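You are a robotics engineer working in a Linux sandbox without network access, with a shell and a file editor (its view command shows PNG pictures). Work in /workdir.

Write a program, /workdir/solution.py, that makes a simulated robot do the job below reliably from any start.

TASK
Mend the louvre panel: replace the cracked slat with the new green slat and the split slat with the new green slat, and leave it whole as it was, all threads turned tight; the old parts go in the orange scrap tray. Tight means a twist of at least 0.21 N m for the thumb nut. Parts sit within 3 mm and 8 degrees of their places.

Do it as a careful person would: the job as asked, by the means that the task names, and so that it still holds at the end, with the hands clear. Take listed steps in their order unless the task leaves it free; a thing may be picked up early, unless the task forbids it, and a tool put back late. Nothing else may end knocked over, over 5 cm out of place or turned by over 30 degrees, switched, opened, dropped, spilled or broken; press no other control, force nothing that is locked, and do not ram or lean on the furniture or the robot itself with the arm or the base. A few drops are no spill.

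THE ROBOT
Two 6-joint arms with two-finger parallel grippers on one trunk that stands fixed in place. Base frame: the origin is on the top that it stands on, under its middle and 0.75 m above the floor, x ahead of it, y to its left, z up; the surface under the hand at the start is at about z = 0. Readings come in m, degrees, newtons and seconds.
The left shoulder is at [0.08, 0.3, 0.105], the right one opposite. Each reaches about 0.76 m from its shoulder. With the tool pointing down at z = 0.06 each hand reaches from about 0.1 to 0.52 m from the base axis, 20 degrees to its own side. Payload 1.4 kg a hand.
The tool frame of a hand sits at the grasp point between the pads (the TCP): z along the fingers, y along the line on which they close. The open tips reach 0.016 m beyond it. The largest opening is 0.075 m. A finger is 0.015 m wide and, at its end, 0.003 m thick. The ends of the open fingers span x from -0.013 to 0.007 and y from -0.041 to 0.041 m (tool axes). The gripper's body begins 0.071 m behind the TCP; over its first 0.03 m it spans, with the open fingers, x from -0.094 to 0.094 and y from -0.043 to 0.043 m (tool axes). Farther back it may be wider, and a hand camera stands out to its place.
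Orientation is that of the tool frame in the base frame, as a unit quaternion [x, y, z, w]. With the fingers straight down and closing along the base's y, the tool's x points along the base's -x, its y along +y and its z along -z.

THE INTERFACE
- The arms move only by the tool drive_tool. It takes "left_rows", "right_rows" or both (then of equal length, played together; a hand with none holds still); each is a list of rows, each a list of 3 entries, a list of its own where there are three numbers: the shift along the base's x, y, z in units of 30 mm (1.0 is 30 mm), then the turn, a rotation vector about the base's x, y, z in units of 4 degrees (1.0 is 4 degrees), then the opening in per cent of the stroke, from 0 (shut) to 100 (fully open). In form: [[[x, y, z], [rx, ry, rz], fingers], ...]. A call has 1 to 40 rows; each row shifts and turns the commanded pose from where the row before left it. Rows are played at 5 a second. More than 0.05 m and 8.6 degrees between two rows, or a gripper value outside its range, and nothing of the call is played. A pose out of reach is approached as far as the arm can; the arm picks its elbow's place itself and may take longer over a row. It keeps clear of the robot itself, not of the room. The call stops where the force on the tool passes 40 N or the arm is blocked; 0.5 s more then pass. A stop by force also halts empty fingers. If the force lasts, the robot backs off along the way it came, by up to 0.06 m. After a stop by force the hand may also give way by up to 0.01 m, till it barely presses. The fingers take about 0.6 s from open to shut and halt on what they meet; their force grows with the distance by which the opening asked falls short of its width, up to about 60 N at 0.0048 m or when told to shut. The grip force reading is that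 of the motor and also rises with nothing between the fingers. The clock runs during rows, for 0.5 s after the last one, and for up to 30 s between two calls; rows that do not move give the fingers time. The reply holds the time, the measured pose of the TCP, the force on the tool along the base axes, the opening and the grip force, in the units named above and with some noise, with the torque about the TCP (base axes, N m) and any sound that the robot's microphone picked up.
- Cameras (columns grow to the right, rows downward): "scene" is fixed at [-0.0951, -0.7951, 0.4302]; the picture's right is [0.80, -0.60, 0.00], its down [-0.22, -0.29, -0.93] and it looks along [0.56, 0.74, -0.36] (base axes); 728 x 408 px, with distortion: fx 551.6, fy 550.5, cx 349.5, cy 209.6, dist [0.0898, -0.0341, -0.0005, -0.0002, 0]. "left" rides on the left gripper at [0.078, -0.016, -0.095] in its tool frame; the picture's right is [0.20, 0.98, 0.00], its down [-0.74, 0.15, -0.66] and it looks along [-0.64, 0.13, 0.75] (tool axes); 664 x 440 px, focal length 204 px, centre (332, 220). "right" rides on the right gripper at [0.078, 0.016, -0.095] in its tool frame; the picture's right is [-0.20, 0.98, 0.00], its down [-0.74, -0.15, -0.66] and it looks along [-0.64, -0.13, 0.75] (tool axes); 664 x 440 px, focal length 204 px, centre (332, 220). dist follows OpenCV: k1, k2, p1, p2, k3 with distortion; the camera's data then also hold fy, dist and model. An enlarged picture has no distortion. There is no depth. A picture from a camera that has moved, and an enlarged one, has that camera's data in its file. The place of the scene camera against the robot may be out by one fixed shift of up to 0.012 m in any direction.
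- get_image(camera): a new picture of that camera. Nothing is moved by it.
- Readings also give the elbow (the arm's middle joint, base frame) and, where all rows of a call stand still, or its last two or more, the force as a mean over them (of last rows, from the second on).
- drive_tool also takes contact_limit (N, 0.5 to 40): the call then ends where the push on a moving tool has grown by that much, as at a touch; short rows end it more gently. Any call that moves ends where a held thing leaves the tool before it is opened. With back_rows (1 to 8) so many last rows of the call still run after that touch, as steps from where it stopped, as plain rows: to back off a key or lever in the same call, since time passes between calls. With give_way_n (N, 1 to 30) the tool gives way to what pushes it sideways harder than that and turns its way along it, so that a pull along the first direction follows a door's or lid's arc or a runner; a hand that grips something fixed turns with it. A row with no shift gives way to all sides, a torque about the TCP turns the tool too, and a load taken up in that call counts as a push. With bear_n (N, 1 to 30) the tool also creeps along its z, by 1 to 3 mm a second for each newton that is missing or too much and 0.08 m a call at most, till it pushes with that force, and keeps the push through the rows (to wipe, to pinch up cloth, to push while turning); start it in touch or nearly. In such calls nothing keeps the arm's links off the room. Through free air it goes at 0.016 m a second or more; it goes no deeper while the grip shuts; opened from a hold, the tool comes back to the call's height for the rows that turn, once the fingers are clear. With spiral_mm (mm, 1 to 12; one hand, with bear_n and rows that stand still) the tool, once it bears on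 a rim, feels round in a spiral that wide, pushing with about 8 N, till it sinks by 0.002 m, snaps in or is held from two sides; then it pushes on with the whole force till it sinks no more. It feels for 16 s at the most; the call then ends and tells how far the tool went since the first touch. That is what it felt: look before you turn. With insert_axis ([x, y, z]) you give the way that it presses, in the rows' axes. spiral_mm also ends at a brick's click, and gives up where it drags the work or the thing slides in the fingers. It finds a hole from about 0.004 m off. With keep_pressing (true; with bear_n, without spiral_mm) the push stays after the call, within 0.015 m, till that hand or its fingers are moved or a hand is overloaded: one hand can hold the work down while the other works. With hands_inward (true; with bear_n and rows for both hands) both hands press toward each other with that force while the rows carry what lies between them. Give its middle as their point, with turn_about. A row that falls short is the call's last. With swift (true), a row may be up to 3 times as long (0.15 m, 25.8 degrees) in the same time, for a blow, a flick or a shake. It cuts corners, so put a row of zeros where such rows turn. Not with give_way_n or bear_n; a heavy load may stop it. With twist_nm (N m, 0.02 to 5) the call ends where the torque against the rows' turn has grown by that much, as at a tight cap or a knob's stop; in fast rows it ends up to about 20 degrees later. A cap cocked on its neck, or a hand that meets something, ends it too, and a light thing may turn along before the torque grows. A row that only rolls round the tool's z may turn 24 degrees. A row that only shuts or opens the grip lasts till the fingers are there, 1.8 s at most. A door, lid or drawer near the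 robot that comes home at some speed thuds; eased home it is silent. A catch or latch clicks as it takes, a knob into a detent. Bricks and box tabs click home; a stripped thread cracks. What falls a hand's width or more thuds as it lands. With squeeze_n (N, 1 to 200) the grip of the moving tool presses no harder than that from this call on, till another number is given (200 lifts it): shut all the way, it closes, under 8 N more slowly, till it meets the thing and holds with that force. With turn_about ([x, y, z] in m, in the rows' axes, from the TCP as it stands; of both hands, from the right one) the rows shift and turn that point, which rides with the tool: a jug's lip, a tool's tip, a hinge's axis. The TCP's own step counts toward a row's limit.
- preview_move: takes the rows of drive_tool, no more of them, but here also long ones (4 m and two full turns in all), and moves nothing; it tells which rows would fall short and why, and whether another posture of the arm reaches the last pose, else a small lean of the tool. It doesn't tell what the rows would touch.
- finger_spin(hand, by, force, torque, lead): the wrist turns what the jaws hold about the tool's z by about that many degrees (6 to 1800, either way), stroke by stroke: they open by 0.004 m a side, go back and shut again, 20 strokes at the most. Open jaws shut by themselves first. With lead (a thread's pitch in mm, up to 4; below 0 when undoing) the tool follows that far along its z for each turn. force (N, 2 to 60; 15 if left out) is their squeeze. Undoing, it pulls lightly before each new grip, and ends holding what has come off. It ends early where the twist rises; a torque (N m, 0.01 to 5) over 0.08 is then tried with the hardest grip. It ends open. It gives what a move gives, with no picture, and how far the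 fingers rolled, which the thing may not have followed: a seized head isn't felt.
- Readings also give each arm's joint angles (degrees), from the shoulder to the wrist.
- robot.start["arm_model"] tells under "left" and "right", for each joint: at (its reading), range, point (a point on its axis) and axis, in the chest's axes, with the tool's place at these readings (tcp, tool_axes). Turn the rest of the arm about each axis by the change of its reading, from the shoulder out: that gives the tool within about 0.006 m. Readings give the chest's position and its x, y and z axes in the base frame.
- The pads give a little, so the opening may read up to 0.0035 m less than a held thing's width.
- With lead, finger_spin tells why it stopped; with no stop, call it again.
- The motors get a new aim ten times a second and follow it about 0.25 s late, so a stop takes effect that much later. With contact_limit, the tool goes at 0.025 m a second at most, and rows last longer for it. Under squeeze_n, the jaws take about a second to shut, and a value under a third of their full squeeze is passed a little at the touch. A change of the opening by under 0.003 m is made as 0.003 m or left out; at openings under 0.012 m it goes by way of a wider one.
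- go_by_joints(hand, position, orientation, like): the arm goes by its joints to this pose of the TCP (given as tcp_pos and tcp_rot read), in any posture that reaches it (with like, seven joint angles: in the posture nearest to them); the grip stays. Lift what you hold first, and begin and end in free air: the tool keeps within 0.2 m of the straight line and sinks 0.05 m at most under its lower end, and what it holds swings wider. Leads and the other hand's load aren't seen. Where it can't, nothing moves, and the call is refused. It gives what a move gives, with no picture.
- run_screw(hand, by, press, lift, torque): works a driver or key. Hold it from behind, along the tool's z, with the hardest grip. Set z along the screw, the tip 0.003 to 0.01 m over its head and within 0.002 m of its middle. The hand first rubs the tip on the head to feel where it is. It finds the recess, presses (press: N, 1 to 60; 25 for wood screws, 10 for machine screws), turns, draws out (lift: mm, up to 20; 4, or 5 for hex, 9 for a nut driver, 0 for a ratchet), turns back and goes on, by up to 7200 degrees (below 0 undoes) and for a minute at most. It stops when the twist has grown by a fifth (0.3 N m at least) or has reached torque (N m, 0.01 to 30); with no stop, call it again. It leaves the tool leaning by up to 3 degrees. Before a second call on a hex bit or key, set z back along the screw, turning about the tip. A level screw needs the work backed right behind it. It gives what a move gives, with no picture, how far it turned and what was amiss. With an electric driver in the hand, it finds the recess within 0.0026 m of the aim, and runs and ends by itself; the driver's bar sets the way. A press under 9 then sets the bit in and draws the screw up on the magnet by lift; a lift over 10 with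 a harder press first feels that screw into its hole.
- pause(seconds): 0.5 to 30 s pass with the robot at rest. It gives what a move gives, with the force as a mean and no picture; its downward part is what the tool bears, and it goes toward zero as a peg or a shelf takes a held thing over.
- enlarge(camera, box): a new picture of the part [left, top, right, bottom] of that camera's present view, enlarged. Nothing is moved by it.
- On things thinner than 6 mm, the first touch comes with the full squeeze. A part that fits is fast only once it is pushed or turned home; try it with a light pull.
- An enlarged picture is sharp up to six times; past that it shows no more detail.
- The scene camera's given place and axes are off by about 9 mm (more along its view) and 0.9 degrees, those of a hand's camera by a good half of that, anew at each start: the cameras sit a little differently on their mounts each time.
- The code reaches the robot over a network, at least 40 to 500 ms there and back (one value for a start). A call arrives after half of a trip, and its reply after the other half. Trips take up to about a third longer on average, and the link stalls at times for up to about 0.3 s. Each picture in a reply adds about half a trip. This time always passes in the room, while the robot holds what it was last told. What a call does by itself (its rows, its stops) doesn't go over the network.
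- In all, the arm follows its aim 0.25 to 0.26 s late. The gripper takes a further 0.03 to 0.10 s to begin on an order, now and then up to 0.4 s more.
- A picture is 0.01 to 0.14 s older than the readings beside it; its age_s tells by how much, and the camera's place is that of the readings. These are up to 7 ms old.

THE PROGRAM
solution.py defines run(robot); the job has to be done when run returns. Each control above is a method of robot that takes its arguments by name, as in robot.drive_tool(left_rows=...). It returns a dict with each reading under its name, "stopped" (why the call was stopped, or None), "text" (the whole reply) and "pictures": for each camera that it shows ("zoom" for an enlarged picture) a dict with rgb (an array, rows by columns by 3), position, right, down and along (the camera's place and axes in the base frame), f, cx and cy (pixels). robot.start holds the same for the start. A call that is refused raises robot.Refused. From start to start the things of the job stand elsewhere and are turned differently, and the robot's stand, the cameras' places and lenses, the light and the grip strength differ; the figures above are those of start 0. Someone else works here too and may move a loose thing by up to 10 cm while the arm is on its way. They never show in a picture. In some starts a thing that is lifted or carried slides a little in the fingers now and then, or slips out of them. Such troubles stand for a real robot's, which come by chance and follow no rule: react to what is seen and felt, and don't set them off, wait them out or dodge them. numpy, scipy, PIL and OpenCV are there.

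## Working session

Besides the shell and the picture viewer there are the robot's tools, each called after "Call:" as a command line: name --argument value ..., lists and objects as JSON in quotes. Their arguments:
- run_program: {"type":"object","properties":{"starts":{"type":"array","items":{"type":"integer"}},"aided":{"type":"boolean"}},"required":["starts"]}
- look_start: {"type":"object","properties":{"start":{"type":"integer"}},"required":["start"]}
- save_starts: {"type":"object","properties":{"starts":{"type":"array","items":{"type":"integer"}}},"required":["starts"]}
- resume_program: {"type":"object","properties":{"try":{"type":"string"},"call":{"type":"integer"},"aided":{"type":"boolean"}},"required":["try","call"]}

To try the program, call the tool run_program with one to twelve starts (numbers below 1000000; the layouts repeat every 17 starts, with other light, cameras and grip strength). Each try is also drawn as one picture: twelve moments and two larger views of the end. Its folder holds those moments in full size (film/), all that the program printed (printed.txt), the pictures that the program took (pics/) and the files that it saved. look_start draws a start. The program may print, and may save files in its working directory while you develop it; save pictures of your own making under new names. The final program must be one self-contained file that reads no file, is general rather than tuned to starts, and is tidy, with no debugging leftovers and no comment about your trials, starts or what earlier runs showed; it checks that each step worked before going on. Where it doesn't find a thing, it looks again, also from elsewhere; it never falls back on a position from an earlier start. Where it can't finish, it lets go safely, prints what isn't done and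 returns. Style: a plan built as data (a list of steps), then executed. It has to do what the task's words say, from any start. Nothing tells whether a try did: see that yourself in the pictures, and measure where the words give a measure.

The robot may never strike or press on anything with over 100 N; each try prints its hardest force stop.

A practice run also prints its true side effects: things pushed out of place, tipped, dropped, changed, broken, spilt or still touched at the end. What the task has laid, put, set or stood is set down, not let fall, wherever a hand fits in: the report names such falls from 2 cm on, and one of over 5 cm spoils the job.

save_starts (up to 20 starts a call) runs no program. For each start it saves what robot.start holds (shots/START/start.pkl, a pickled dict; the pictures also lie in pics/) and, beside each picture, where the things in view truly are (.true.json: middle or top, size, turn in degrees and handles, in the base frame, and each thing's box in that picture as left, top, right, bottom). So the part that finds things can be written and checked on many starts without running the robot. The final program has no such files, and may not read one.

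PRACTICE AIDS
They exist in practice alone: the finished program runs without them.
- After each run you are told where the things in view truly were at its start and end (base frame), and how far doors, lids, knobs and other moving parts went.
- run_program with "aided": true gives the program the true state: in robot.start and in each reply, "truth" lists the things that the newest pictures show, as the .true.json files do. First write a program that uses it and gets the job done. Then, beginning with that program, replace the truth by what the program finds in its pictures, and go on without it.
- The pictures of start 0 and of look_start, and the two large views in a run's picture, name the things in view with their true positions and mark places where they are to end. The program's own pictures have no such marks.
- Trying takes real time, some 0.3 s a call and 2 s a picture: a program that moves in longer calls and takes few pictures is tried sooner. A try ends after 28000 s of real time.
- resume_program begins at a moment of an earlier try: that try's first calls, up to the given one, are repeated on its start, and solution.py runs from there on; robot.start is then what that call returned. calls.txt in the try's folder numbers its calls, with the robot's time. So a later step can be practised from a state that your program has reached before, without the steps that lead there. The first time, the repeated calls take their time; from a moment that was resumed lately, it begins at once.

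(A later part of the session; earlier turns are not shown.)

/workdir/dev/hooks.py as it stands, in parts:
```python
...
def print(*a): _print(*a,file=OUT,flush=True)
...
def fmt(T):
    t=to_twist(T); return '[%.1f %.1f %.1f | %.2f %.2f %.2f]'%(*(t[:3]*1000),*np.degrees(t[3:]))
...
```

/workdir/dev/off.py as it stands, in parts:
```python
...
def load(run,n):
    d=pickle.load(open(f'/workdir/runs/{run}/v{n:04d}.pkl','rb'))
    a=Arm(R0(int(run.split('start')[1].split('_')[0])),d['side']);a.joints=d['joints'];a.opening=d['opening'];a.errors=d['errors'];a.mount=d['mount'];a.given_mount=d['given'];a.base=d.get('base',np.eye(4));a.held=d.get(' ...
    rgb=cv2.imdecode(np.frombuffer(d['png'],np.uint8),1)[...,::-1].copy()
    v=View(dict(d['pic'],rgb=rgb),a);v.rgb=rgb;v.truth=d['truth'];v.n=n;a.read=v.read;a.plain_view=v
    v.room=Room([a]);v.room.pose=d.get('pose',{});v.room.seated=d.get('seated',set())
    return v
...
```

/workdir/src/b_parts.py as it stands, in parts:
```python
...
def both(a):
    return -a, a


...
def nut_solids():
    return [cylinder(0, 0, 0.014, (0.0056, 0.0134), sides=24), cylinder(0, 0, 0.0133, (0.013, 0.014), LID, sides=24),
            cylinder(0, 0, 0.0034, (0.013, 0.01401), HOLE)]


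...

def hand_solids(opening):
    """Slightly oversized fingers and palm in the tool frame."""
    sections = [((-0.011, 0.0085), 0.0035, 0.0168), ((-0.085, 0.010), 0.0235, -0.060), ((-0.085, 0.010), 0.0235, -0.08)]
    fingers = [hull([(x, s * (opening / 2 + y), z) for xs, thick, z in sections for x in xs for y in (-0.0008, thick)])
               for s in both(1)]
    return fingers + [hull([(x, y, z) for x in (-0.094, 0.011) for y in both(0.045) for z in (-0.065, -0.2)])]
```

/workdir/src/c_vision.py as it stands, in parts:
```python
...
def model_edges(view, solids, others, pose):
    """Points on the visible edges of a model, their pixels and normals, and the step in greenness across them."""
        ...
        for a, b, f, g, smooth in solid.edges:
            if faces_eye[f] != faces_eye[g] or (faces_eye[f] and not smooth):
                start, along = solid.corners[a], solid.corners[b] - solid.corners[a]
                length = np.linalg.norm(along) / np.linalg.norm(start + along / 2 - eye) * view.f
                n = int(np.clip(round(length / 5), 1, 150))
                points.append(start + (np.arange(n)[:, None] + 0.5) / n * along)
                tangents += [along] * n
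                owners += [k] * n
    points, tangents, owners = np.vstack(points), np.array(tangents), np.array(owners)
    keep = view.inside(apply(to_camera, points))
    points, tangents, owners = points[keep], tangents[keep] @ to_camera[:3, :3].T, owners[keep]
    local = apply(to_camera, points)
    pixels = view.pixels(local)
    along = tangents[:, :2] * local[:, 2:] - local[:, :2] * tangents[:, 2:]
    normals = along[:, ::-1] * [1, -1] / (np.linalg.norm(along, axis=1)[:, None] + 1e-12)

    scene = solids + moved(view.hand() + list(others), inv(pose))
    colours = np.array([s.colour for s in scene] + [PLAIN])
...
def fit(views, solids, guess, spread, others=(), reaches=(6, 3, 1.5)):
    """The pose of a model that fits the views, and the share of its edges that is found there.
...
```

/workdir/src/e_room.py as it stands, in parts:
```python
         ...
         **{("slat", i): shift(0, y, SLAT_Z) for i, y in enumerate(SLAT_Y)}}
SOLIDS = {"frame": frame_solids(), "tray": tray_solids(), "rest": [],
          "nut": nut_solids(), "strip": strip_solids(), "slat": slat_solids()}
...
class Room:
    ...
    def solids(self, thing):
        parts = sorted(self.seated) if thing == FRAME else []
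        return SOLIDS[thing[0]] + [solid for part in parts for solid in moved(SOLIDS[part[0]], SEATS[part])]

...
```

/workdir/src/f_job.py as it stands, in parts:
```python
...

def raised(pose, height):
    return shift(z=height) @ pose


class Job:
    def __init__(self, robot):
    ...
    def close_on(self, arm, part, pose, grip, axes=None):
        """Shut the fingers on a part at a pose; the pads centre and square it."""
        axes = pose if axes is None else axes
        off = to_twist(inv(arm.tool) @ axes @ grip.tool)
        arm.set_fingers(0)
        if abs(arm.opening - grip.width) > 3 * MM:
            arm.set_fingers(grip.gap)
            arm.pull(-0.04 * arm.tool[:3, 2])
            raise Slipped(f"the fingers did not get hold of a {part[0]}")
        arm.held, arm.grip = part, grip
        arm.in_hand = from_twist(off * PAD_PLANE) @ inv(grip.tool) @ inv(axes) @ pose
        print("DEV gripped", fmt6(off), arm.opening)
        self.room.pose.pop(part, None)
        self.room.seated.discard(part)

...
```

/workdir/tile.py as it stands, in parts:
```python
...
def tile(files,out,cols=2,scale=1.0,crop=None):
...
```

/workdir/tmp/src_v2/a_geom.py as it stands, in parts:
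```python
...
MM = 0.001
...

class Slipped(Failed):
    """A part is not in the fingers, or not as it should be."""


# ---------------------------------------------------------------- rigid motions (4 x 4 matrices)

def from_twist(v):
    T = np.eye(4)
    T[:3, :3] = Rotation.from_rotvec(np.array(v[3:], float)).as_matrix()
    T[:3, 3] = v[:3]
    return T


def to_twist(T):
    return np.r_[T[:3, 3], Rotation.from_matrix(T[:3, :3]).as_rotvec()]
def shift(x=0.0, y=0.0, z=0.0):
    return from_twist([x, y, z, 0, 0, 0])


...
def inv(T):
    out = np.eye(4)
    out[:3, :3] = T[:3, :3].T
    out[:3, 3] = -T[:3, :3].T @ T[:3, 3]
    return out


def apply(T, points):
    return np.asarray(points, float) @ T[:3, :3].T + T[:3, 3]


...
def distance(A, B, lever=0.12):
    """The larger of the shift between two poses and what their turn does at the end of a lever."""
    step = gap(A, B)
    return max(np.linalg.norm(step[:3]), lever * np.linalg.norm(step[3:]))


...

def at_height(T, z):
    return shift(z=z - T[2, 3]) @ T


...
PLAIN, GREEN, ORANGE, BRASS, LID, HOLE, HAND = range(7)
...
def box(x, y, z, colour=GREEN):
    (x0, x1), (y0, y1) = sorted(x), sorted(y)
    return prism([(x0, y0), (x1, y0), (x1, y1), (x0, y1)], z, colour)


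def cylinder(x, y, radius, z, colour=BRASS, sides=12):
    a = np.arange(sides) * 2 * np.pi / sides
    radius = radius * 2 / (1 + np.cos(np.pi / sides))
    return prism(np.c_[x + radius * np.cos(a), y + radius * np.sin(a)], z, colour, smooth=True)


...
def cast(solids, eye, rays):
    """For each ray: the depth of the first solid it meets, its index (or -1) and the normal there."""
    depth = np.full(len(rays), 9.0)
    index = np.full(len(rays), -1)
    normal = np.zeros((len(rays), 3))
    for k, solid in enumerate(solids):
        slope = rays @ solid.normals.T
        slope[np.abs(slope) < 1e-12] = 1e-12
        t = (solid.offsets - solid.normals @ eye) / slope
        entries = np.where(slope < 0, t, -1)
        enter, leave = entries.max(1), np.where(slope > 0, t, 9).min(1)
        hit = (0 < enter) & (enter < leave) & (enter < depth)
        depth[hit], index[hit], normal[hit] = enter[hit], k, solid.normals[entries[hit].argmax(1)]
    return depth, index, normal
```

```bash
cd /workdir; cat dev/hooks.py dev/run.py dev/off.py dev/dry.py dev/show.py dev/tight.py; nproc; free -g; ls runs | tail -30; ls runs/016_start22 | head -30
```

```text
import pickle, time
np.set_printoptions(precision=4,suppress=True,linewidth=170)
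DEV={'n':0,'truth':None,'calls':0}
LOG=open('log.txt','w'); OUT=open('out.txt','w'); _print=print
def print(*a): _print(*a,file=OUT,flush=True)
class Spy:
    def __init__(s,robot):
        s._r=robot; s.start=dict(robot.start); s.start['pictures']={**{k:dict(position=[0,0,0],right=[1,0,0],down=[0,1,0],along=[0,0,1]) for k in('left','right')},**s.start.get('pictures',{})}; DEV['last']=s.start; DEV['clock']=s.start['clock']; s.Refused=robot.Refused; DEV['truth']=robot.start.get('truth')
    def __getattr__(s,k):
        f=getattr(s._r,k)
        def g(**a):
            r=f(**a); DEV['calls']+=1
            if r.get('truth'): DEV['truth']=r['truth']
            if 'clock' in r: DEV['clock']=r['clock']
            skip=('left_','right_','clock','chest','taken','right joints','left joints')
            ls=[l for l in r['text'].split('\n') if not l.startswith(skip) and 'f, cx and cy' not in l and l.strip()]
            ls=[l.replace('the force on the tool changed by as much as was asked; the commanded pose now lies on the row\'s line, as far along as the tool got','TOUCH') for l in ls]
            if k=='drive_tool':
                sd='right' if 'right_rows' in a else 'left'
                LOG.write('#%d t=%.1f %s n=%d %s pos %s F %s T %s open %.1f grip %.0f %s\n'%(DEV['calls'],r['clock'],sd,len(a[sd+'_rows']),{x:y for x,y in a.items() if 'rows' not in x},np.round(np.array(r[sd+'_tcp_pos'])*1000,1),r[sd+'_ft_force'],r[sd+'_torque'],r[sd+'_opening']*1000,r[sd+'_grasp_force'],' | '.join(ls))); LOG.flush()
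            if ls: print('   #%d %s %s'%(DEV['calls'],k,' | '.join(ls)[:500]))
            if k in('get_image','enlarge'): DEV['rgb']=list(r['pictures'].values())[0]['rgb']
            DEV['last']=r
            return r
        return g
_vinit=View.__init__
def _vi(self,picture,arm):
    _vinit(self,picture,arm); self.n=DEV['calls']; self.truth=DEV['truth']
    d=dict(png=cv2.imencode('.png',np.asarray(picture['rgb'])[...,::-1])[1].tobytes(),pic={k:v for k,v in picture.items() if k!='rgb'},side=arm.side,joints=arm.joints,opening=arm.opening,errors=arm.errors,mount=arm.mount,given=arm.given_mount,base=arm.base,truth=DEV['truth'],held=arm.held,in_hand=arm.in_hand,pose=dict(DEV['job'].room.pose),seated=set(DEV['job'].room.seated))
    pickle.dump(d,open('v%04d.pkl'%self.n,'wb'))
View.__init__=_vi
def fmt(T):
    t=to_twist(T); return '[%.1f %.1f %.1f | %.2f %.2f %.2f]'%(*(t[:3]*1000),*np.degrees(t[3:]))
def fmt6(t): return '[%.1f %.1f %.1f | %.2f %.2f %.2f]'%(*(t[:3]*1000),*np.degrees(t[3:]))
def truth(name):
    return [(t['centre'],t['yaw'],t['tilt']) for t in (DEV['truth'] or []) if name in t['name'] and 'centre' in t]
def overlay(view,solids,pose,others=(),sc=2):
    im=cv2.resize(np.uint8(view.image),None,fx=sc,fy=sc,interpolation=cv2.INTER_CUBIC)
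    _,px,_,g=model_edges(view,solids,others,pose)
    for (u,v),s in zip(px*sc,g): cv2.circle(im,(int(u),int(v)),1,(255,255,255) if s else (255,0,255),-1)
    return im
_fit=fit
def fit(views,solids,guess,spread,others=(),*a,**k):
    pose,share=_fit(views,solids,guess,spread,others,*a,**k)
    if DEV.get('quiet'): return pose,share
    print('   fit',[v.n for v in views],len(solids),fmt(pose),'moved',fmt(inv(guess)@pose),'%.2f'%share)
    for v in views:
        DEV['n']+=1
        cv2.imwrite('f%04d_%03d.jpg'%(v.n,DEV['n']),overlay(v,solids,pose,others)[...,::-1],[1,85])
    return pose,share
def whole(nuts=(-1,1),strips=(-1,1),slats=range(6)):
    S=frame_solids()
    for i in slats: S+=moved(slat_solids(),shift(0,SLAT_Y[i],SLAT_Z))
    for s in strips: S+=moved(strip_solids(),shift(s*STUD_X,0,RAIL_TOP))
    for s in nuts: S+=moved(nut_solids(),shift(s*STUD_X,0,STRIP_TOP))
    return S
def rows_along(a,poses,fingers):
    reads=[a.read_pose(p) for p in poses]
    return [[list(s[:3]/.03),list(np.degrees(s[3:])/4),fingers] for s in (gap(p,q) for p,q in zip(reads,reads[1:]))]
def still(f): return [[[0,0,0],[0,0,0],f]]
def restore(a,st):
    a.errors,a.mount,a.given_mount=[np.array(x) for x in st[:3]]; a.fingers=100*a.opening/STROKE
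    return np.array(st[3])
def dump(a,F): print('call',DEV['calls'],DEV['clock']); print('STATE',repr((a.errors.tolist(),a.mount.tolist(),a.given_mount.tolist(),F.tolist())))
def rep(a,F,tag=''):
    r=DEV['last']; s=a.side
    print(tag,'#%d t=%.1f tool'%(DEV['calls'],DEV['clock']),fmt(inv(F)@a.tool@inv(DOWN)),'open %.1f'%(a.opening*1000),'grip',r.get(s+'_grasp_force'),'F',a.force,'T',r.get(s+'_torque'),r.get('stopped'))
import base64
KEEP=('errors','mount','given_mount','fingers','base','held','in_hand','grip')
def _plain(v): return ('GRIP',tuple(v)) if isinstance(v,Grip) else v
def _dump(job,k):
    st={'step':k,'job':{n:v for n,v in job.__dict__.items() if n not in('right','left','room')},'room':{n:v for n,v in job.room.__dict__.items() if n!='arms'},
        'arms':{s:{n:_plain(v) for n,v in getattr(job,s).__dict__.items() if n in KEEP} for s in('right','left')}}
    pickle.dump(st,open('state_%04d.pkl'%DEV['calls'],'wb'))
def run(robot):
    robot=Spy(robot); job=Job(robot); first=0; t0=time.time(); DEV['job']=job
    if RESUME:
        DEV['calls']=RESUME[0]; st=pickle.loads(base64.b64decode(RESUME[1])); first=st['step']; job.__dict__.update(st['job']); job.room.__dict__.update(st['room'])
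        for s in st['arms']: getattr(job,s).__dict__.update({n:Grip(*v[1]) if isinstance(v,tuple) and v[0]=='GRIP' else v for n,v in st['arms'][s].items()})
    for k,(name,step,*args) in list(enumerate(PLAN))[first:LAST]:
        _dump(job,k); print('=== step %d %s: call %d, clock %.0f, real %.0f'%(k,name,DEV['calls'],DEV['clock'],time.time()-t0))
        try:
            for attempt in range(4):
                try: step(job,*args); break
                except Slipped as e:
                    print('SLIPPED',e); _print('SLIPPED',name,e)
                    for arm in(job.right,job.left):
                        if arm.held: job.recover(arm)
            else: raise Failed('too many slips')
        except Failed as e:
            print('FAILED',e); _print('FAILED',name,e); return
    _dump(job,k+1); print('=== end: call %d, clock %.0f, real %.0f'%(DEV['calls'],DEV['clock'],time.time()-t0))
    print({k:fmt(v) for k,v in job.room.pose.items()})
"""offline helpers: load the sources and saved views"""
import glob,pickle,sys
src=''.join(open(f).read() for f in sorted(glob.glob('/workdir/src/*.py')))
exec(compile(src,'src','exec'))
np.set_printoptions(precision=4,suppress=True,linewidth=170)
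class R0:
    def __init__(s,n): s.start=pickle.load(open(f'/workdir/shots/{n%17}/start.pkl','rb'))
def load(run,n):
    d=pickle.load(open(f'/workdir/runs/{run}/v{n:04d}.pkl','rb'))
    a=Arm(R0(int(run.split('start')[1].split('_')[0])),d['side']);a.joints=d['joints'];a.opening=d['opening'];a.errors=d['errors'];a.mount=d['mount'];a.given_mount=d['given'];a.base=d.get('base',np.eye(4));a.held=d.get('held');a.in_hand=d.get('in_hand')
    rgb=cv2.imdecode(np.frombuffer(d['png'],np.uint8),1)[...,::-1].copy()
    v=View(dict(d['pic'],rgb=rgb),a);v.rgb=rgb;v.truth=d['truth'];v.n=n;a.read=v.read;a.plain_view=v
    v.room=Room([a]);v.room.pose=d.get('pose',{});v.room.seated=d.get('seated',set())
    return v
def fmt(T):
    t=to_twist(T); return '[%.1f %.1f %.1f | %.2f %.2f %.2f]'%(*(t[:3]*1000),*np.degrees(t[3:]))
def fmt6(t): return '[%.1f %.1f %.1f | %.2f %.2f %.2f]'%(*(t[:3]*1000),*np.degrees(t[3:]))
def overlay(view,solids,pose,others=(),sc=2,im=None):
    if im is None: im=cv2.resize(view.rgb,None,fx=sc,fy=sc,interpolation=cv2.INTER_CUBIC)
    _,px,_,g=model_edges(view,solids,others,pose)
    for (u,v),s in zip(px*sc,g): cv2.circle(im,(int(u),int(v)),1 if sc>1 else 0,(255,255,255) if s else (255,0,255),-1)
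    return im
def save(f,im): cv2.imwrite(f,np.ascontiguousarray(im[...,::-1]))
def grid(ims,cols):
    ims=list(ims)
    while len(ims)%cols: ims.append(ims[0]*0)
    return np.vstack([np.hstack(ims[i:i+cols]) for i in range(0,len(ims),cols)])
def whole(nuts=(-1,1),strips=(-1,1),slats=range(6)):
    S=frame_solids()
    for i in slats: S+=moved(slat_solids(),shift(0,SLAT_Y[i],SLAT_Z))
    for s in strips: S+=moved(strip_solids(),shift(s*STUD_X,0,RAIL_TOP))
    for s in nuts: S+=moved(nut_solids(),shift(s*STUD_X,0,STRIP_TOP))
    return S
def rectify(v,F,cx,cy,z,half=.022,res=.0001,ticks=True):
    s=np.arange(-half,half,res)
    Y,X=np.meshgrid(cy-s,cx-s)   # up = +X, left = +Y
    P=apply(inv(v.camera)@F,np.dstack([X,Y,np.full_like(X,z)]))
    im=cv2.remap(v.rgb,np.float32(v.pixels(P)-.5),None,cv2.INTER_CUBIC)
    im=np.uint8(np.clip((im/255.)**.8*255,0,255))
    if ticks:
        for m in range(int((cx-half)*1000)+1,int((cx+half)*1000)+1):
            r=int(round((cx+half-m/1000)/res))
            cv2.line(im,(0,r),(12 if m%5==0 else 5,r),(255,255,255),1)
            if m%5==0:
                cv2.putText(im,str(m),(14,r+4),0,.35,(255,255,0),1)
                for n in range(int((cy-half)*1000)+1,int((cy+half)*1000)+1):
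                    if n%5==0: cv2.circle(im,(int(round((cy+half-n/1000)/res)),r),1,(255,0,255),-1)
        for n in range(int((cy-half)*1000)+1,int((cy+half)*1000)+1):
            c=int(round((cy+half-n/1000)/res))
            cv2.line(im,(c,0),(c,12 if n%5==0 else 5),(255,255,255),1)
            if n%5==0: cv2.putText(im,str(n),(c-10,24),0,.35,(255,255,0),1)
    return im
"""dry run of solution.py against a fake robot (catches plain programming errors only)"""
import os,sys,pickle,numpy as np
from scipy.spatial.transform import Rotation as Ro
os.makedirs('/workdir/tmp/dry',exist_ok=True); os.chdir('/workdir/tmp/dry')
G={'__name__':'sol'}; exec(compile(open('/workdir/solution.py').read(),'/workdir/solution.py','exec'),G)
class Fake:
    class Refused(Exception): pass
    def __init__(s):
        s.start=pickle.load(open('/workdir/shots/0/start.pkl','rb')); s.arms={k:G['Arm'](s,k) for k in('left','right')}; s.t=0; s.n=0
    def reply(s,stopped=None):
        r={'text':'','stopped':stopped,'clock':s.t,'pictures':{}}
        for k,a in s.arms.items():
            r[k+'_tcp_pos']=list(a.read[:3,3]); r[k+'_tcp_rot']=list(Ro.from_matrix(a.read[:3,:3]).as_quat())
            r[k+'_joint angles']=list(np.degrees(np.insert(a.joints,2,0))); r[k+'_opening']=a.opening; r[k+'_ft_force']=[0,0,0]; r[k+'_torque']=[0,0,.35 if s.tight else 0]; r[k+'_grasp_force']=0
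        return r
    tight=False
    def drive_tool(s,left_rows=None,right_rows=None,**o):
        for k,rows in(('left',left_rows),('right',right_rows)):
            if not rows: continue
            a=s.arms[k]; assert 1<=len(rows)<=40,len(rows)
            for p,r,f in rows:
                m=3 if o.get('swift') else 1
                assert np.linalg.norm(p)*.03<=.05*m and (np.linalg.norm(r)*4<=8.6*m) and 0<=f<=100,(p,r,f)
                T=a.read.copy(); T[:3,3]+=np.array(p)*.03; T[:3,:3]=Ro.from_rotvec(np.radians(4)*np.array(r)).as_matrix()@T[:3,:3]
                a.joints,got=a.solve(T); a.read=T if G['distance'](T,got)<.001 else got; s.t+=.2
                if f>0: a.opening=f*.075/100; a.pre=a.opening; s.tight=False
                else: a.opening={16:.005,60:.042}.get(round(a.pre*1000),.0275)
        s.t+=.7
        if 'twist_nm' in o: s.tight=True; return s.reply('twist')
        return s.reply()
    def pic(s,k):
        a=s.arms[k]; C=a.read@a.mount; p=dict(s.start['pictures'][k]); p.update(position=C[:3,3],right=C[:3,0],down=C[:3,1],along=C[:3,2]); return p
    def get_image(s,camera): r=s.reply(); r['pictures']={camera:s.pic(camera)}; return r
    def enlarge(s,camera,box): r=s.reply(); r['pictures']={'zoom':s.pic(camera)}; return r
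    def pause(s,seconds): return s.reply()
    def finger_spin(s,**k): s.tight=True; return s.reply('twist')
flat=G['flat']; real_fit=G['fit']; real_c=G['Room'].candidates
def fit(views,solids,guess,*a,**k):
    if np.random.rand()<.1: real_fit(views,solids,guess,*a,**k)
    return guess,.9
G['fit']=fit
def cand(self,view,thing,look,around,reach,count=4):
    real_c(self,view,thing,look,around,reach,count)
    P={('frame',0):flat(.354,-.163,7),('tray',0):flat(.326,.365,-2),('slat','new 0'):flat(.318,.15,-14,.03),('slat','new 1'):flat(.333,.21,-14,.03)}
    return [(.9,P.get(thing,self.pose.get(thing)))]
G['Room'].candidates=cand
real_m=G['Arm'].calibrate_mount
G['Arm'].calibrate_mount=lambda s:(s.look(),True)[1]
G['is_bare0']=G['is_bare']; G['is_bare']=lambda c:G['is_bare0'](c)|True
fd=G['Job'].find_damage
def find_damage(job):
    try: fd(job)
    except G['Failed']: pass
    job.damaged=[('slat',4),('slat',1)]
G['PLAN'][:]=[(n,find_damage if f is fd else f,*a) for n,f,*a in G['PLAN']]
f=Fake(); G['run'](f); print('dry run ended, clock',f.t)
"""show.py run cols n n ...: tile fit overlays (f####) or plain views"""
exec(open('/workdir/dev/off.py').read())
run=sys.argv[1]; ims=[]
for a in sys.argv[3:]:
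    fs=sorted(glob.glob(f'/workdir/runs/{run}/f{int(a.rstrip("v")):04d}_*.jpg'))
    im=cv2.imread(fs[0])[...,::-1] if fs and not a.endswith('v') else load(run,int(a.rstrip('v'))).rgb
    w=1400//int(sys.argv[2]); ims.append(cv2.resize(np.ascontiguousarray(im),(w,w*440//664),interpolation=cv2.INTER_AREA))
save('/workdir/tmp/a.png',grid(ims,int(sys.argv[2])))
import re,sys,glob,numpy as np
for f in sorted(glob.glob(f'runs/{sys.argv[1]}_start*/out.txt')):
    cur=None
    for l in open(f):
        if l.startswith('==='):
            if cur: print(f[5:-8],name,' '.join(cur))
            cur=[] ; name=l.split(':')[0][-12:]
        m=re.match(r'DEV tighten (\S+) \[(.*?)\] \[(.*?)\] (\[.*?\]) (\[\(.*\]|\[\])$',l.strip())
        if m:
            T=[float(x) for x in m.group(3).split()]
            fr=re.search(r'\], (-?[\d.]+),',m.group(4))
            cur.append('%.0f:%d(%s)'%(float(m.group(1)),T[2]*100,fr.group(1)[:-2] if fr else '?'))
2
               total        used        free      shared  buff/cache   available
Mem:               3           0           2           0           0           3
Swap:              0           0           0
011_start8
011_start9
012_start13
012_start2
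012_start7
012_start9
013_start12
013_start15
013_start2
013_start7
014_start12
014_start15
014_start2
014_start7
015_start10
015_start12
015_start2
015_start7
016_start20
016_start21
016_start22
016_start23
016_start25
016_start26
016_start27
016_start28
016_start29
016_start30
016_start31
016_start33
calls.txt
f0002_001.jpg
f0002_002.jpg
f0002_003.jpg
f0002_004.jpg
f0002_005.jpg
f0002_006.jpg
f0002_007.jpg
f0002_008.jpg
f0002_009.jpg
f0012_010.jpg
f0014_011.jpg
f0016_012.jpg
f0018_013.jpg
f0020_014.jpg
f0022_015.jpg
f0024_016.jpg
f0026_017.jpg
f0037_018.jpg
f0037_019.jpg
f0037_020.jpg
f0037_021.jpg
f0037_022.jpg
f0037_023.jpg
f0037_024.jpg
f0037_025.jpg
f0037_026.jpg
f0039_027.jpg
f0041_028.jpg
f0043_029.jpg
```

View /workdir/start0/pics/000_scene.png

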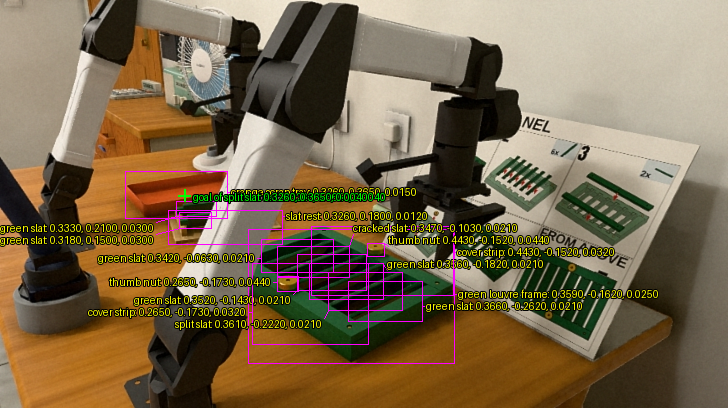

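```bash
cd /workdir; grep -H -A12 "DEV SLIP" runs/01[2-6]_start*/out.txt | grep -E "DEV SLIP|DEV \[" | cut -c1-330; ls runs/015_start7/v07[3-6]*.pkl runs/015_start2/v*.pkl | tr '\n' ' ' | cut -c1-600; python3 - <<'E'
import json,glob
d=json.load(open(sorted(glob.glob('/workdir/shots/0/pics/*.true.json'))[0]))
for t in (d if isinstance(d,list) else d.get('things',d))[:4]: print(t)
E
```

```text
runs/013_start2/out.txt:DEV SLIP ('nut', -1) [252.9 -179.0 86.9 | -0.59 0.62 -42.50] in frame [-91.4 0.0 86.4 | -0.32 0.20 -45.18]
runs/013_start2/out.txt-DEV [([0.255, -0.178, 0.05], 92.0, 0), ([0.435, -0.17, 0.044], -87.0, 0)]
runs/013_start2/out.txt-DEV [([0.255, -0.178, 0.05], 92.0, 0), ([0.435, -0.17, 0.044], -87.0, 0)]
runs/013_start2/out.txt:DEV SLIP ('nut', 1) [324.3 -78.1 88.7 | -0.13 -0.08 -5.08] in frame [-15.1 99.2 89.4 | 0.15 0.11 -7.70]
runs/013_start2/out.txt-DEV [([0.163, -0.013, 0.007], 2.0, 0), ([0.356, -0.089, 0.009], 125.0, 17)]
runs/013_start2/out.txt-DEV [([0.163, -0.013, 0.007], 2.0, 0), ([0.356, -0.089, 0.009], 125.0, 17)]
runs/015_start2/out.txt:DEV SLIP ('slat', 4) [310.7 50.0 42.8 | 34.96 0.25 -0.22] in frame [-22.4 224.9 43.5 | 35.05 -0.53 -2.64]
runs/015_start2/out.txt-DEV [([0.34, -0.075, 0.021], -88.0, 0), ([0.319, 0.219, 0.03], -80.0, 0), ([0.344, -0.155, 0.021], -88.0, 0), ([0.345, -0.195, 0.021], -88.0, 0), ([0.33, 0.158, 0.03], -80.0, 0), ([0.349, -0.274, 0.021], -88.0, 0), ([0.318, 0.032, 0.008], -91.0, 62), ([0.347, -0.234, 0.021], -88.0, 0), ([0.325, 0.188, 0.0
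runs/015_start7/out.txt:DEV SLIP ('strip', -1) [267.7 -458.5 77.3 | -0.24 0.67 -89.92] in frame [-5.5 -297.0 80.3 | -0.73 0.20 -77.60]
runs/015_start7/out.txt-DEV [([0.261, -0.454, 0.005], 179.0, 0), ([0.418, -0.191, 0.032], -102.0, 0)]
runs/015_start7/out.txt:DEV SLIP ('nut', 1) [459.9 -413.9 60.1 | -0.07 0.63 -12.01] in frame [171.5 -215.2 64.2 | -0.92 0.27 0.12]
runs/015_start7/out.txt-DEV [([0.19, -0.101, 0.007], 75.0, 0), ([0.452, -0.415, 0.021], 73.0, 1)]
runs/015_start2/v0002.pkl runs/015_start2/v0005.pkl runs/015_start2/v0007.pkl runs/015_start2/v0009.pkl runs/015_start2/v0012.pkl runs/015_start2/v0014.pkl runs/015_start2/v0016.pkl runs/015_start2/v0018.pkl runs/015_start2/v0020.pkl runs/015_start2/v0022.pkl runs/015_start2/v0024.pkl runs/015_start2/v0026.pkl runs/015_start2/v0030.pkl runs/015_start2/v0032.pkl runs/015_start2/v0034.pkl runs/015_start2/v0037.pkl runs/015_start2/v0039.pkl runs/015_start2/v0041.pkl runs/015_start2/v0043.pkl runs/015_start2/v0045.pkl runs/015_start2/v0047.pkl runs/015_start2/v0049.pkl runs/015_start2/v0051.pkl ru
{'name': 'green louvre frame', 'centre': [0.359, -0.162, 0.025], 'size': [0.3, 0.221, 0.049], 'yaw': -83.0, 'tilt': 0, 'foot_top_z': [0.0, 0.049], 'box': [0, 96, 20, 125]}
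{'name': 'green slat', 'centre': [0.342, -0.063, 0.021], 'size': [0.033, 0.172, 0.038], 'yaw': -83.0, 'tilt': 0, 'foot_top_z': [0.002, 0.04]}
{'name': 'green slat', 'centre': [0.333, 0.21, 0.03], 'size': [0.033, 0.172, 0.038], 'yaw': -104.0, 'tilt': 0, 'foot_top_z': [0.011, 0.049], 'box': [193, 0, 276, 157]}
{'name': 'green slat', 'centre': [0.352, -0.143, 0.021], 'size': [0.033, 0.172, 0.038], 'yaw': -83.0, 'tilt': 0, 'foot_top_z': [0.002, 0.04]}
```

```bash
cd /workdir; cp -r src tmp/src_016; python3 - <<'E'
import re
p='src/a_geom.py'; s=open(p).read()
s=s.replace('''class Slipped(Failed):
    """A part is not in the fingers, or not as it should be."""


''','')
s=s.replace('''def from_twist(v):
    T = np.eye(4)
    T[:3, :3] = Rotation.from_rotvec(np.array(v[3:], float)).as_matrix()
    T[:3, 3] = v[:3]
    return T
''','''def from_twist(v):
    """The motion for a shift and a rotation vector, or a stack of motions for rows of them."""
    v = np.array(v, float)
    T = np.tile(np.eye(4), v.shape[:-1] + (1, 1))
    T[..., :3, :3] = Rotation.from_rotvec(v[..., 3:].copy()).as_matrix()
    T[..., :3, 3] = v[..., :3]
    return T
''')
s=s.replace('''def at_height(T, z):
    return shift(z=z - T[2, 3]) @ T
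''','''def raised(T, height):
    return shift(z=height) @ T


def at_height(T, z):
    return raised(T, z - T[2, 3])
''')
s=s.replace('''    return depth, index, normal

''','''    return depth, index, normal


def overlap(points, solids):
    """How deep the deepest of some points lies in the table or in one of the solids."""
    return max([-points[:, 2].min()] + [(s.offsets - points @ s.normals.T).min(1).max() for s in solids])


def edge_points(solids, spacing):
    """Points along the edges of solids, each with its direction, its two faces' normals and its edge's smoothness."""
    found = []
    for solid in solids:
        for a, b, f, g, smooth in solid.edges:
            start, along = solid.corners[a], solid.corners[b] - solid.corners[a]
            n = max(1, round(np.linalg.norm(along) / spacing))
            found += [(start + (i + 0.5) / n * along, along / n, solid.normals[f], solid.normals[g], smooth) for i in range(n)]
    return [np.array(column) for column in zip(*found)]

''',1)
s=s.replace('''            cylinder(0, 0, 0.0034, (0.013, 0.01401), HOLE)]
''','''            cylinder(0, 0, 0.0074, (0, 0.0057), sides=16), cylinder(0, 0, 0.0034, (0.013, 0.01401), HOLE)]
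''')
s=s.replace('''def hand_solids(opening):''','''def rest_solids():
    bars = [box((s * 0.077, s * 0.087), both(0.049), (0, 0.024), PLAIN) for s in both(1)]
    return bars + [box(both(0.1), both(0.065), (0, 0.006), PLAIN)]


def hand_solids(opening):''')
open(p,'w').write(s)
p='src/f_job.py'; s=open(p).read()
s=s.replace('''def raised(pose, height):
    return shift(z=height) @ pose


''','')
open(p,'w').write(s)
open('src/c_vision.py','a').write('''

# ---------------------------------------------------------------- wide search in all six freedoms

DIRECTIONS = 8


def edge_distances(view, tell, known):
    """For each direction and pixel: how far it is to an edge beside a thing's colour that known solids do not explain."""
    root = np.sqrt(view.image + 10)
    slopes = np.array([cv2.Sobel(root, cv2.CV_32F, *order) for order in ((1, 0), (0, 1))])
    dx, dy = np.take_along_axis(slopes, (slopes ** 2).sum(0).argmax(2)[None, ..., None], 3)[..., 0]
    edges = cv2.Canny(np.int16(100 * dx), np.int16(100 * dy), 45, 90, L2gradient=True) > 0
    edges &= cv2.dilate(np.uint8(tell(view.image) > 0), np.ones((7, 7))) > 0
    _, pixels, normals, _ = model_edges(view, list(known), (), np.eye(4))
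    maps = []
    for direction in np.arange(DIRECTIONS) * np.pi / DIRECTIONS:
        along, limit = np.array([-np.sin(direction), np.cos(direction)]), np.sin(np.pi / DIRECTIONS)
        blank = np.uint8(~edges | (np.abs(dx * along[0] + dy * along[1]) > limit * np.hypot(dx, dy)))
        for pixel in pixels[np.abs(normals @ along) < 1.3 * limit]:
            cv2.circle(blank, tuple(map(int, pixel)), max(3, round(view.f / 170)), 1, -1)
        maps.append(cv2.distanceTransform(blank, cv2.DIST_L2, 3))
    return np.array(maps)


def edge_match(views, maps, model, poses, slack):
    """For a stack of poses: the share of a model's outline that lies within about slack of edges in the views."""
    points, tangents, first, second, smooth = model
    matched, total = 0, 1e-9
    for view, distances in zip(views, maps):
        to_camera = inv(view.camera) @ poses
        R, t = np.float32(to_camera[:, :3, :3]), np.float32(to_camera[:, :3, 3:])
        eye = -(R * t).sum(1)
        faces = [eye @ normals.T > (normals * points).sum(1) for normals in (first, second)]
        (x, y, z), (dx, dy, dz) = np.swapaxes(R @ np.float32(points.T) + t, 0, 1), np.swapaxes(R @ np.float32(tangents.T), 0, 1)
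        z = np.maximum(z, 0.02)
        du, dv = dx - x / z * dz, dy - y / z * dz
        length = np.hypot(du, dv) * ((faces[0] != faces[1]) | (faces[0] & ~smooth))
        u, v = [np.clip(a / z * view.f + c, 0, n - 1).astype(int) for a, c, n in zip((x, y), view.centre, view.size)]
        k = np.round(np.arctan2(-du, dv) / np.pi * DIRECTIONS).astype(int) % DIRECTIONS
        near = 1 / (1 + (distances[k, v, u] * z / (view.f * slack)) ** 2)
        inside = (0 < u) & (u < view.size[0] - 1) & (0 < v) & (v < view.size[1] - 1)
        matched, total = matched + (length * np.where(inside, near, 0.25)).sum(1), total + length.sum(1)
    return matched / total


def seek(views, solids, tell, guesses, spread, others):
    """The pose of a model, anywhere near one of some guesses, and its share as in fit.

    spread: how far it may lie from a guess, along and about the model's own axes (mm, degrees).
    """
    random = np.random.default_rng(0)
    maps = [edge_distances(view, tell, others) for view in views]
    model = edge_points(solids, 0.008)
    size = np.ptp(model[0], axis=0)
    wide = np.r_[np.array(spread[:3]) * MM, np.radians(spread[3:])]
    narrow = np.minimum(wide, np.r_[np.maximum(size / 30, 2 * MM), 3 * MM / (np.roll(size, 1) + np.roll(size, 2)) * 2])

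    def match(poses, slack):
        parts = np.array_split(poses.reshape(-1, 4, 4), poses.size // 8000 + 1)
        return np.concatenate([edge_match(views, maps, model, part, slack) for part in parts]).reshape(poses.shape[:-2])

    found = []
    for guess in guesses:
        poses = guess @ from_twist(random.normal(size=(4000, 6)) * wide)
        poses = poses[np.argsort(-match(poses, 4 * MM))[:24]]
        for scale in np.geomspace(2, 0.3, 20):
            steps = random.normal(size=(20, 6)) * narrow * scale * (random.random((20, 6)) < 0.5)
            tries = poses[:, None] @ from_twist(np.r_[np.zeros((1, 6)), steps])
            scores = match(tries, 2 * MM * scale ** 0.7)
            poses = tries[np.arange(len(tries)), scores.argmax(1)]
        found += zip(scores.max(1), poses)
    tried, fits = [], []
    for _, pose in sorted(found, key=lambda entry: -entry[0]):
        if len(tried) < 6 and all(distance(pose, other, 0.03) > 4 * MM for other in tried):
            if overlap(apply(pose, model[0]), others) < 6 * MM:
                tried.append(pose)
                pose, share = fit(views, solids, pose, np.minimum(spread, 4), others, (3, 1.5))
                if overlap(apply(pose, model[0]), others) < 4 * MM:
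                    fits.append((float(match(pose[None], MM)[0]), pose, share))
    print("DEV seek", [("%.2f %.2f" % (m, s), fmt(p)) for m, p, s in sorted(fits, key=lambda entry: -entry[0])[:3]])
    return max(fits, key=lambda entry: entry[0], default=(0, guesses[0], 0.0))[1:]
''')
p='src/c_vision.py'; s=open(p).read()
s=s.replace('''    points, tangents, owners = np.vstack(points), np.array(tangents), np.array(owners)
''','''    points, tangents, owners = np.vstack([np.zeros((0, 3))] + points), np.reshape(tangents, (-1, 3)), np.array(owners)
''')
open(p,'w').write(s)
p='src/e_room.py'; s=open(p).read()
s=s.replace('"rest": [],','"rest": rest_solids(),')
open(p,'w').write(s)
p='src/d_arm.py'; s=open(p).read()
s=s.replace('raise Slipped','raise Failed')
open(p,'w').write(s)
E
ls runs/015_start7 | grep -E "^v07[3-6]" | tr '\n' ' '; grep -n -A14 "DEV SLIP" runs/015_start7/out.txt runs/015_start2/out.txt runs/013_start2/out.txt | grep -E "SLIP|fit \[" | cut -c1-170; for r in 015_start7 015_start2 013_start2; do ls runs/$r | grep -E "^v" | tr -d 'v.pkl' | tr '\n' ' ' | cut -c100-1400; echo; done
```

```text
v0738.pkl v0739.pkl v0742.pkl v0744.pkl v0746.pkl v0748.pkl v0752.pkl v0753.pkl v0755.pkl v0756.pkl v0768.pkl v0769.pkl runs/015_start7/out.txt:204:DEV SLIP ('strip', -1) [267.7 -458.5 77.3 | -0.24 0.67 -89.92] in frame [-5.5 -297.0 80.3 | -0.73 0.20 -77.60]
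runs/015_start7/out.txt-206-   fit [670] 4 [265.7 -451.9 -0.4 | -0.50 0.45 -90.95] moved [-0.6 1.0 -0.4 | -0.61 -0.03 -0.95] 1.00
runs/015_start7/out.txt-207-   fit [674] 4 [265.9 -452.3 0.1 | -0.54 0.50 -91.10] moved [0.4 0.2 0.5 | -0.66 -0.03 -0.14] 1.00
runs/015_start7/out.txt-208-   fit [677] 4 [266.0 -451.8 -0.2 | -0.56 0.55 -91.05] moved [-0.5 0.1 -0.3 | -0.70 -0.01 0.05] 1.00
runs/015_start7/out.txt-210-   fit [688, 687] 4 [252.0 -450.8 53.6 | 1.72 179.89 0.64] moved [0.1 -0.2 0.5 | 0.00 -0.32 -0.19] 1.00
runs/015_start7/out.txt-212-   fit [693] 48 [337.2 -167.3 -0.0 | 0.80 0.38 -12.23] moved [0.4 1.6 -0.0 | 0.75 0.46 0.09] 0.34
runs/015_start7/out.txt-213-   fit [696] 48 [337.8 -169.4 0.3 | 0.01 -0.10 -12.18] moved [4.4 0.2 0.3 | 0.03 -0.10 -0.18] 0.70
runs/015_start7/out.txt-214-   fit [699] 48 [337.3 -166.6 0.2 | 0.77 0.39 -12.05] moved [-1.1 2.6 0.2 | 0.72 0.47 0.14] 0.71
runs/015_start7/out.txt-215-   fit [701, 700] 4 [246.6 -162.5 84.0 | -112.37 139.89 0.40] moved [1.1 -0.0 -1.4 | -0.00 0.28 -0.04] 0.72
runs/015_start7/out.txt-217-   fit [703] 48 [337.3 -166.6 -0.1 | 0.81 0.26 -12.13] moved [-0.0 0.0 -0.1 | 0.78 0.34 -0.09] 0.57
runs/015_start7/out.txt:229:DEV SLIP ('nut', 1) [459.9 -413.9 60.1 | -0.07 0.63 -12.01] in frame [171.5 -215.2 64.2 | -0.92 0.27 0.12]
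runs/015_start7/out.txt-231-   fit [748] 3 [417.4 -399.5 -0.0 | -0.09 -0.13 0.01] moved [-0.5 -0.6 -0.0 | -0.09 -0.13 0.01] 1.00
runs/015_start7/out.txt-232-   fit [753] 3 [423.0 -399.9 -3.0 | 1.31 -0.37 0.00] moved [5.6 -0.4 -2.9 | 1.31 -0.37 -0.00] 1.00
runs/015_start7/out.txt-233-   fit [756] 3 [423.9 -398.2 -6.1 | -0.02 0.35 -0.00] moved [0.9 1.7 -3.1 | -0.02 0.35 -0.00] 0.93
runs/015_start7/out.txt-235-   fit [769] 3 [419.8 -397.4 23.3 | 112.62 -139.73 -1.49] moved [0.2 -0.1 -0.5 | -0.01 -0.20 0.04] 0.85
runs/015_start7/out.txt-237-   fit [775] 52 [336.2 -168.3 0.6 | 0.45 -0.08 -12.26] moved [-0.7 -1.9 0.6 | 0.45 -0.03 -0.13] 0.73
runs/015_start7/out.txt-238-   fit [777] 3 [423.8 -185.3 82.5 | 112.87 -139.74 0.05] moved [-0.3 -0.2 0.4 | 0.01 -0.22 0.04] 0.57
runs/015_start7/out.txt-240-   fit [780] 52 [336.7 -168.8 0.1 | 0.51 -0.02 -12.44] moved [0.7 -0.4 0.1 | 0.51 0.04 -0.18] 0.77
runs/015_start2/out.txt:116:DEV SLIP ('slat', 4) [310.7 50.0 42.8 | 34.96 0.25 -0.22] in frame [-22.4 224.9 43.5 | 35.05 -0.53 -2.64]
runs/015_start2/out.txt-118-   fit [349] 3 [317.9 32.4 6.1 | 60.50 -0.45 -0.65] moved [1.1 -0.8 -1.2 | 10.50 -0.65 -0.38] 0.90
runs/015_start2/out.txt-119-   fit [354] 3 [315.1 33.4 5.6 | 62.44 -1.22 -0.33] moved [-2.8 0.0 -1.1 | 1.94 -0.48 0.62] 0.93
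runs/015_start2/out.txt-120-   fit [356] 3 [314.7 32.7 5.9 | 63.95 -0.97 -0.60] moved [-0.4 -0.0 0.8 | 1.51 0.07 -0.36] 0.90
runs/015_start2/out.txt-122-   fit [373] 5 [337.4 372.1 0.1 | -0.01 -0.04 0.07] moved [2.3 -0.5 0.1 | -0.01 -0.04 -0.17] 0.11
runs/015_start2/out.txt-123-   fit [375] 5 [284.7 379.6 -0.1 | 0.66 -0.50 -79.69] moved [-4.6 8.4 -0.1 | 0.76 -0.02 -7.69] 0.00
runs/015_start2/out.txt-124-   fit [375] 5 [313.8 369.0 -0.3 | -1.07 -0.03 0.06] moved [-0.3 -0.6 -0.3 | -1.07 -0.03 0.06] 0.00
runs/015_start2/out.txt-125-   fit [375] 5 [271.8 409.4 -0.3 | 0.13 -0.09 -86.36] moved [-6.8 0.4 -0.3 | 0.15 0.02 -2.36] 0.00
runs/015_start2/out.txt-126-   fit [377] 5 [274.7 370.3 0.8 | -0.19 0.18 68.58] moved [4.4 -1.1 0.8 | -0.05 0.24 0.58] 0.01
runs/015_start2/out.txt-127-   fit [379] 5 [332.8 370.4 -3.0 | 0.53 0.97 -0.46] moved [-2.2 0.8 -3.0 | 0.53 0.97 -0.46] 0.51
runs/015_start2/out.txt-128-   fit [379] 5 [328.9 348.8 -0.5 | -0.40 0.26 -1.44] moved [-9.7 8.5 -0.5 | -0.41 0.24 2.56] 0.01
runs/015_start2/out.txt-129-   fit [379] 5 [365.6 371.4 -1.0 | 0.08 0.46 -0.28] moved [0.0 7.9 -1.0 | 0.07 0.46 3.72] 0.00
runs/015_start2/out.txt-130-   fit [379] 5 [305.5 371.1 -1.6 | 0.38 0.16 -0.06] moved [0.2 4.5 -1.6 | 0.38 0.18 3.94] 0.27
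runs/013_start2/out.txt:43:DEV SLIP ('nut', -1) [252.9 -179.0 86.9 | -0.59 0.62 -42.50] in frame [-91.4 0.0 86.4 | -0.32 0.20 -45.18]
runs/013_start2/out.txt-47-   fit [114] 58 [343.6 -175.1 -0.5 | -0.12 0.49 2.66] moved [0.1 -0.2 -0.5 | -0.11 0.49 -0.02] 0.28
runs/013_start2/out.txt-48-   fit [117] 58 [344.7 -174.2 -0.4 | -0.09 0.10 2.84] moved [4.3 0.3 -0.4 | -0.08 0.10 -1.16] 0.33
runs/013_start2/out.txt-49-   fit [117] 58 [342.5 -134.2 0.0 | 0.03 0.29 2.86] moved [5.7 10.3 0.0 | 0.04 0.29 -1.14] 0.14
runs/013_start2/out.txt-50-   fit [117] 58 [346.7 -214.1 -0.6 | 0.15 0.17 2.89] moved [3.4 2.5 -0.6 | 0.16 0.17 -1.11] 0.06
runs/013_start2/out.txt-51-   fit [117] 58 [316.8 -174.2 0.5 | 3.04 -4.57 -2.55] moved [6.6 -1.0 0.5 | 3.51 -4.23 9.44] 0.10
runs/013_start2/out.txt-52-   fit [119] 58 [345.6 -176.8 -0.5 | -0.28 0.16 2.57] moved [11.1 0.3 -0.5 | -0.27 0.17 -1.43] 0.50
runs/013_start2/out.txt-53-   fit [119] 58 [338.8 -137.5 1.1 | -0.47 -1.32 2.18] moved [4.3 7.3 1.1 | -0.47 -1.32 2.18] 0.10
runs/013_start2/out.txt-54-   fit [119] 58 [342.8 -217.2 0.9 | -0.34 -1.33 2.33] moved [7.6 -9.9 0.9 | -0.39 -1.32 -1.67] 0.10
runs/013_start2/out.txt-55-   fit [119] 58 [341.2 -257.2 0.8 | 0.26 0.29 2.42] moved [4.0 4.4 0.8 | 0.27 0.28 -1.58] 0.06
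runs/013_start2/out.txt-56-   fit [122] 58 [343.8 -175.0 -0.3 | -0.12 0.48 2.65] moved [-1.7 1.9 -0.3 | -0.11 0.48 0.08] 0.33
runs/013_start2/out.txt-57-   fit [127] 58 [343.6 -175.0 -0.3 | -0.06 0.51 2.74] moved [-0.2 -0.0 -0.3 | -0.05 0.51 0.09] 0.60
runs/013_start2/out.txt:79:DEV SLIP ('nut', 1) [324.3 -78.1 88.7 | -0.13 -0.08 -5.08] in frame [-15.1 99.2 89.4 | 0.15 0.11 -7.70]
runs/013_start2/out.txt-82-   fit [235] 3 [359.9 -89.3 -0.2 | -0.13 0.03 -0.02] moved [-0.4 3.8 -0.2 | -0.13 0.03 -0.02] 0.00
runs/013_start2/out.txt-83-   fit [235] 3 [360.3 -198.1 0.0 | 0.00 0.00 0.00] moved [0.0 0.0 0.0 | 0.00 0.00 0.00] 0.00
runs/013_start2/out.txt-84-   fit [237] 3 [477.3 -180.1 0.0 | 0.00 0.00 0.00] moved [0.0 0.0 0.0 | 0.00 0.00 0.00] 0.00
runs/013_start2/out.txt-85-   fit [237] 3 [358.7 -101.9 0.3 | 0.01 -0.00 -0.01] moved [1.3 0.3 0.3 | 0.01 -0.00 -0.01] 0.49
runs/013_start2/out.txt-86-   fit [237] 3 [330.3 -60.1 0.0 | 0.00 0.00 0.00] moved [0.0 0.0 0.0 | 0.00 0.00 0.00] 0.00
runs/013_start2/out.txt-92-   fit [245] 52 [345.2 -176.2 0.4 | 0.35 0.09 2.48] moved [1.0 0.7 0.4 | 0.35 0.08 -0.15] 0.44
runs/013_start2/out.txt-93-   fit [248] 52 [345.2 -177.6 -0.2 | 0.00 0.15 2.49] moved [3.9 -0.9 -0.2 | 0.01 0.15 -1.51] 0.85
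 0047 0049 0051 0053 0056 0060 0061 0067 0071 0075 0080 0084 0088 0092 0096 0100 0104 0108 0112 0116 0124 0125 0137 0143 0144 0149 0153 0157 0161 0166 0170 0175 0179 0183 0189 0193 0197 0201 0209 0210 0225 0228 0232 0245 0246 0259 0263 0267 0280 0281 0293 0297 0299 0310 0311 0335 0338 0342 0344 0363 0378 0384 0387 0398 0399 0402 0403 0404 0406 0426 0429 0433 0435 0446 0447 0468 0471 0474 0476 0493 0508 0512 0515 0527 0528 0531 0532 0533 0535 0552 0553 0554 0557 0574 0575 0576 0579 0600 0605 0607 0617 0618 0623 0624 0625 0627 0649 0651 0660 0661 0664 0666 0668 0670 0674 0677 0687 0688 0693 0696 0699 0700 0701 0703 0723 0724 0727 0728 0738 0739 0742 0744 0746 0748 0752 0753 0755 0756 0768 0769 0775 0776 0777 0780 0795 0796 0802 0806 0810 0814 0818 0822 0827 0831 0835 0839 0843 0849 0851 0853 0855 0857 0859 0863 0865 0867 0869 0871 0873 0875 0881 0882 0884 0885 0895 0896 0901 0902 0903 0905 0916 0917 0922 0927 0933 0937 0941 0945 0949 0953 0957 0961 0965 0969 0973 0975 0977 0979 0981 0983 0985 0987 0989 0991 

 0047 0049 0051 0053 0056 0060 0061 0065 0069 0073 0077 0081 0085 0089 0093 0097 0101 0105 0109 0113 0121 0122 0134 0138 0139 0143 0147 0151 0155 0159 0163 0167 0171 0175 0179 0183 0187 0191 0199 0200 0213 0217 0220 0233 0234 0247 0250 0252 0266 0267 0280 0284 0286 0298 0299 0320 0323 0326 0328 0343 0345 0347 0349 0354 0356 0373 0375 0377 0379 0382 0397 0401 0403 0415 0416 0419 0420 0421 0423 0443 0446 0450 0452 0463 0464 0483 0486 0489 0491 0509 0511 0513 0515 0517 0532 0537 0540 0554 0555 0558 0559 0560 0562 0581 0582 0583 0586 0606 0611 0614 0623 0624 0629 0630 0631 0633 0655 0657 0667 0668 0673 0676 0679 0680 0681 0683 0708 0709 0711 0712 0721 0722 0727 0728 0729 0732 0749 0750 0751 0753 0768 0769 0774 0778 0782 0786 0790 0796 0800 0804 0808 0812 0816 0820 0824 0826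 0828 0830 0832 0834 0836 0838 0840 0842 0848 0849 0851 0852 0861 0862 0867 0868 0869 0871 0883 0884 0888 0892 0896 0900 0904 0908 0912 0916 0920 0924 0928 0932 0936 0938 0940 0942 0944 0946 0948 0950 0952 0954 

 0050 0052 0054 0056 0058 0061 0065 0068 0075 0082 0089 0096 0100 0101 0104 0106 0108 0110 0114 0117 0119 0122 0127 0135 0143 0150 0157 0161 0162 0176 0180 0184 0194 0202 0210 0220 0224 0225 0229 0231 0233 0235 0237 0241 0245 0248 0251 0253 0264 0265 0278 0282 0285 0298 0299 0313 0318 0320 0331 0332 0352 0355 0358 0360 0379 0394 0398 0401 0404 0406 0417 0418 0421 0422 0423 0425 0449 0450 0451 0454 0478 0479 0480 0484 0509 0510 0511 0513 
```

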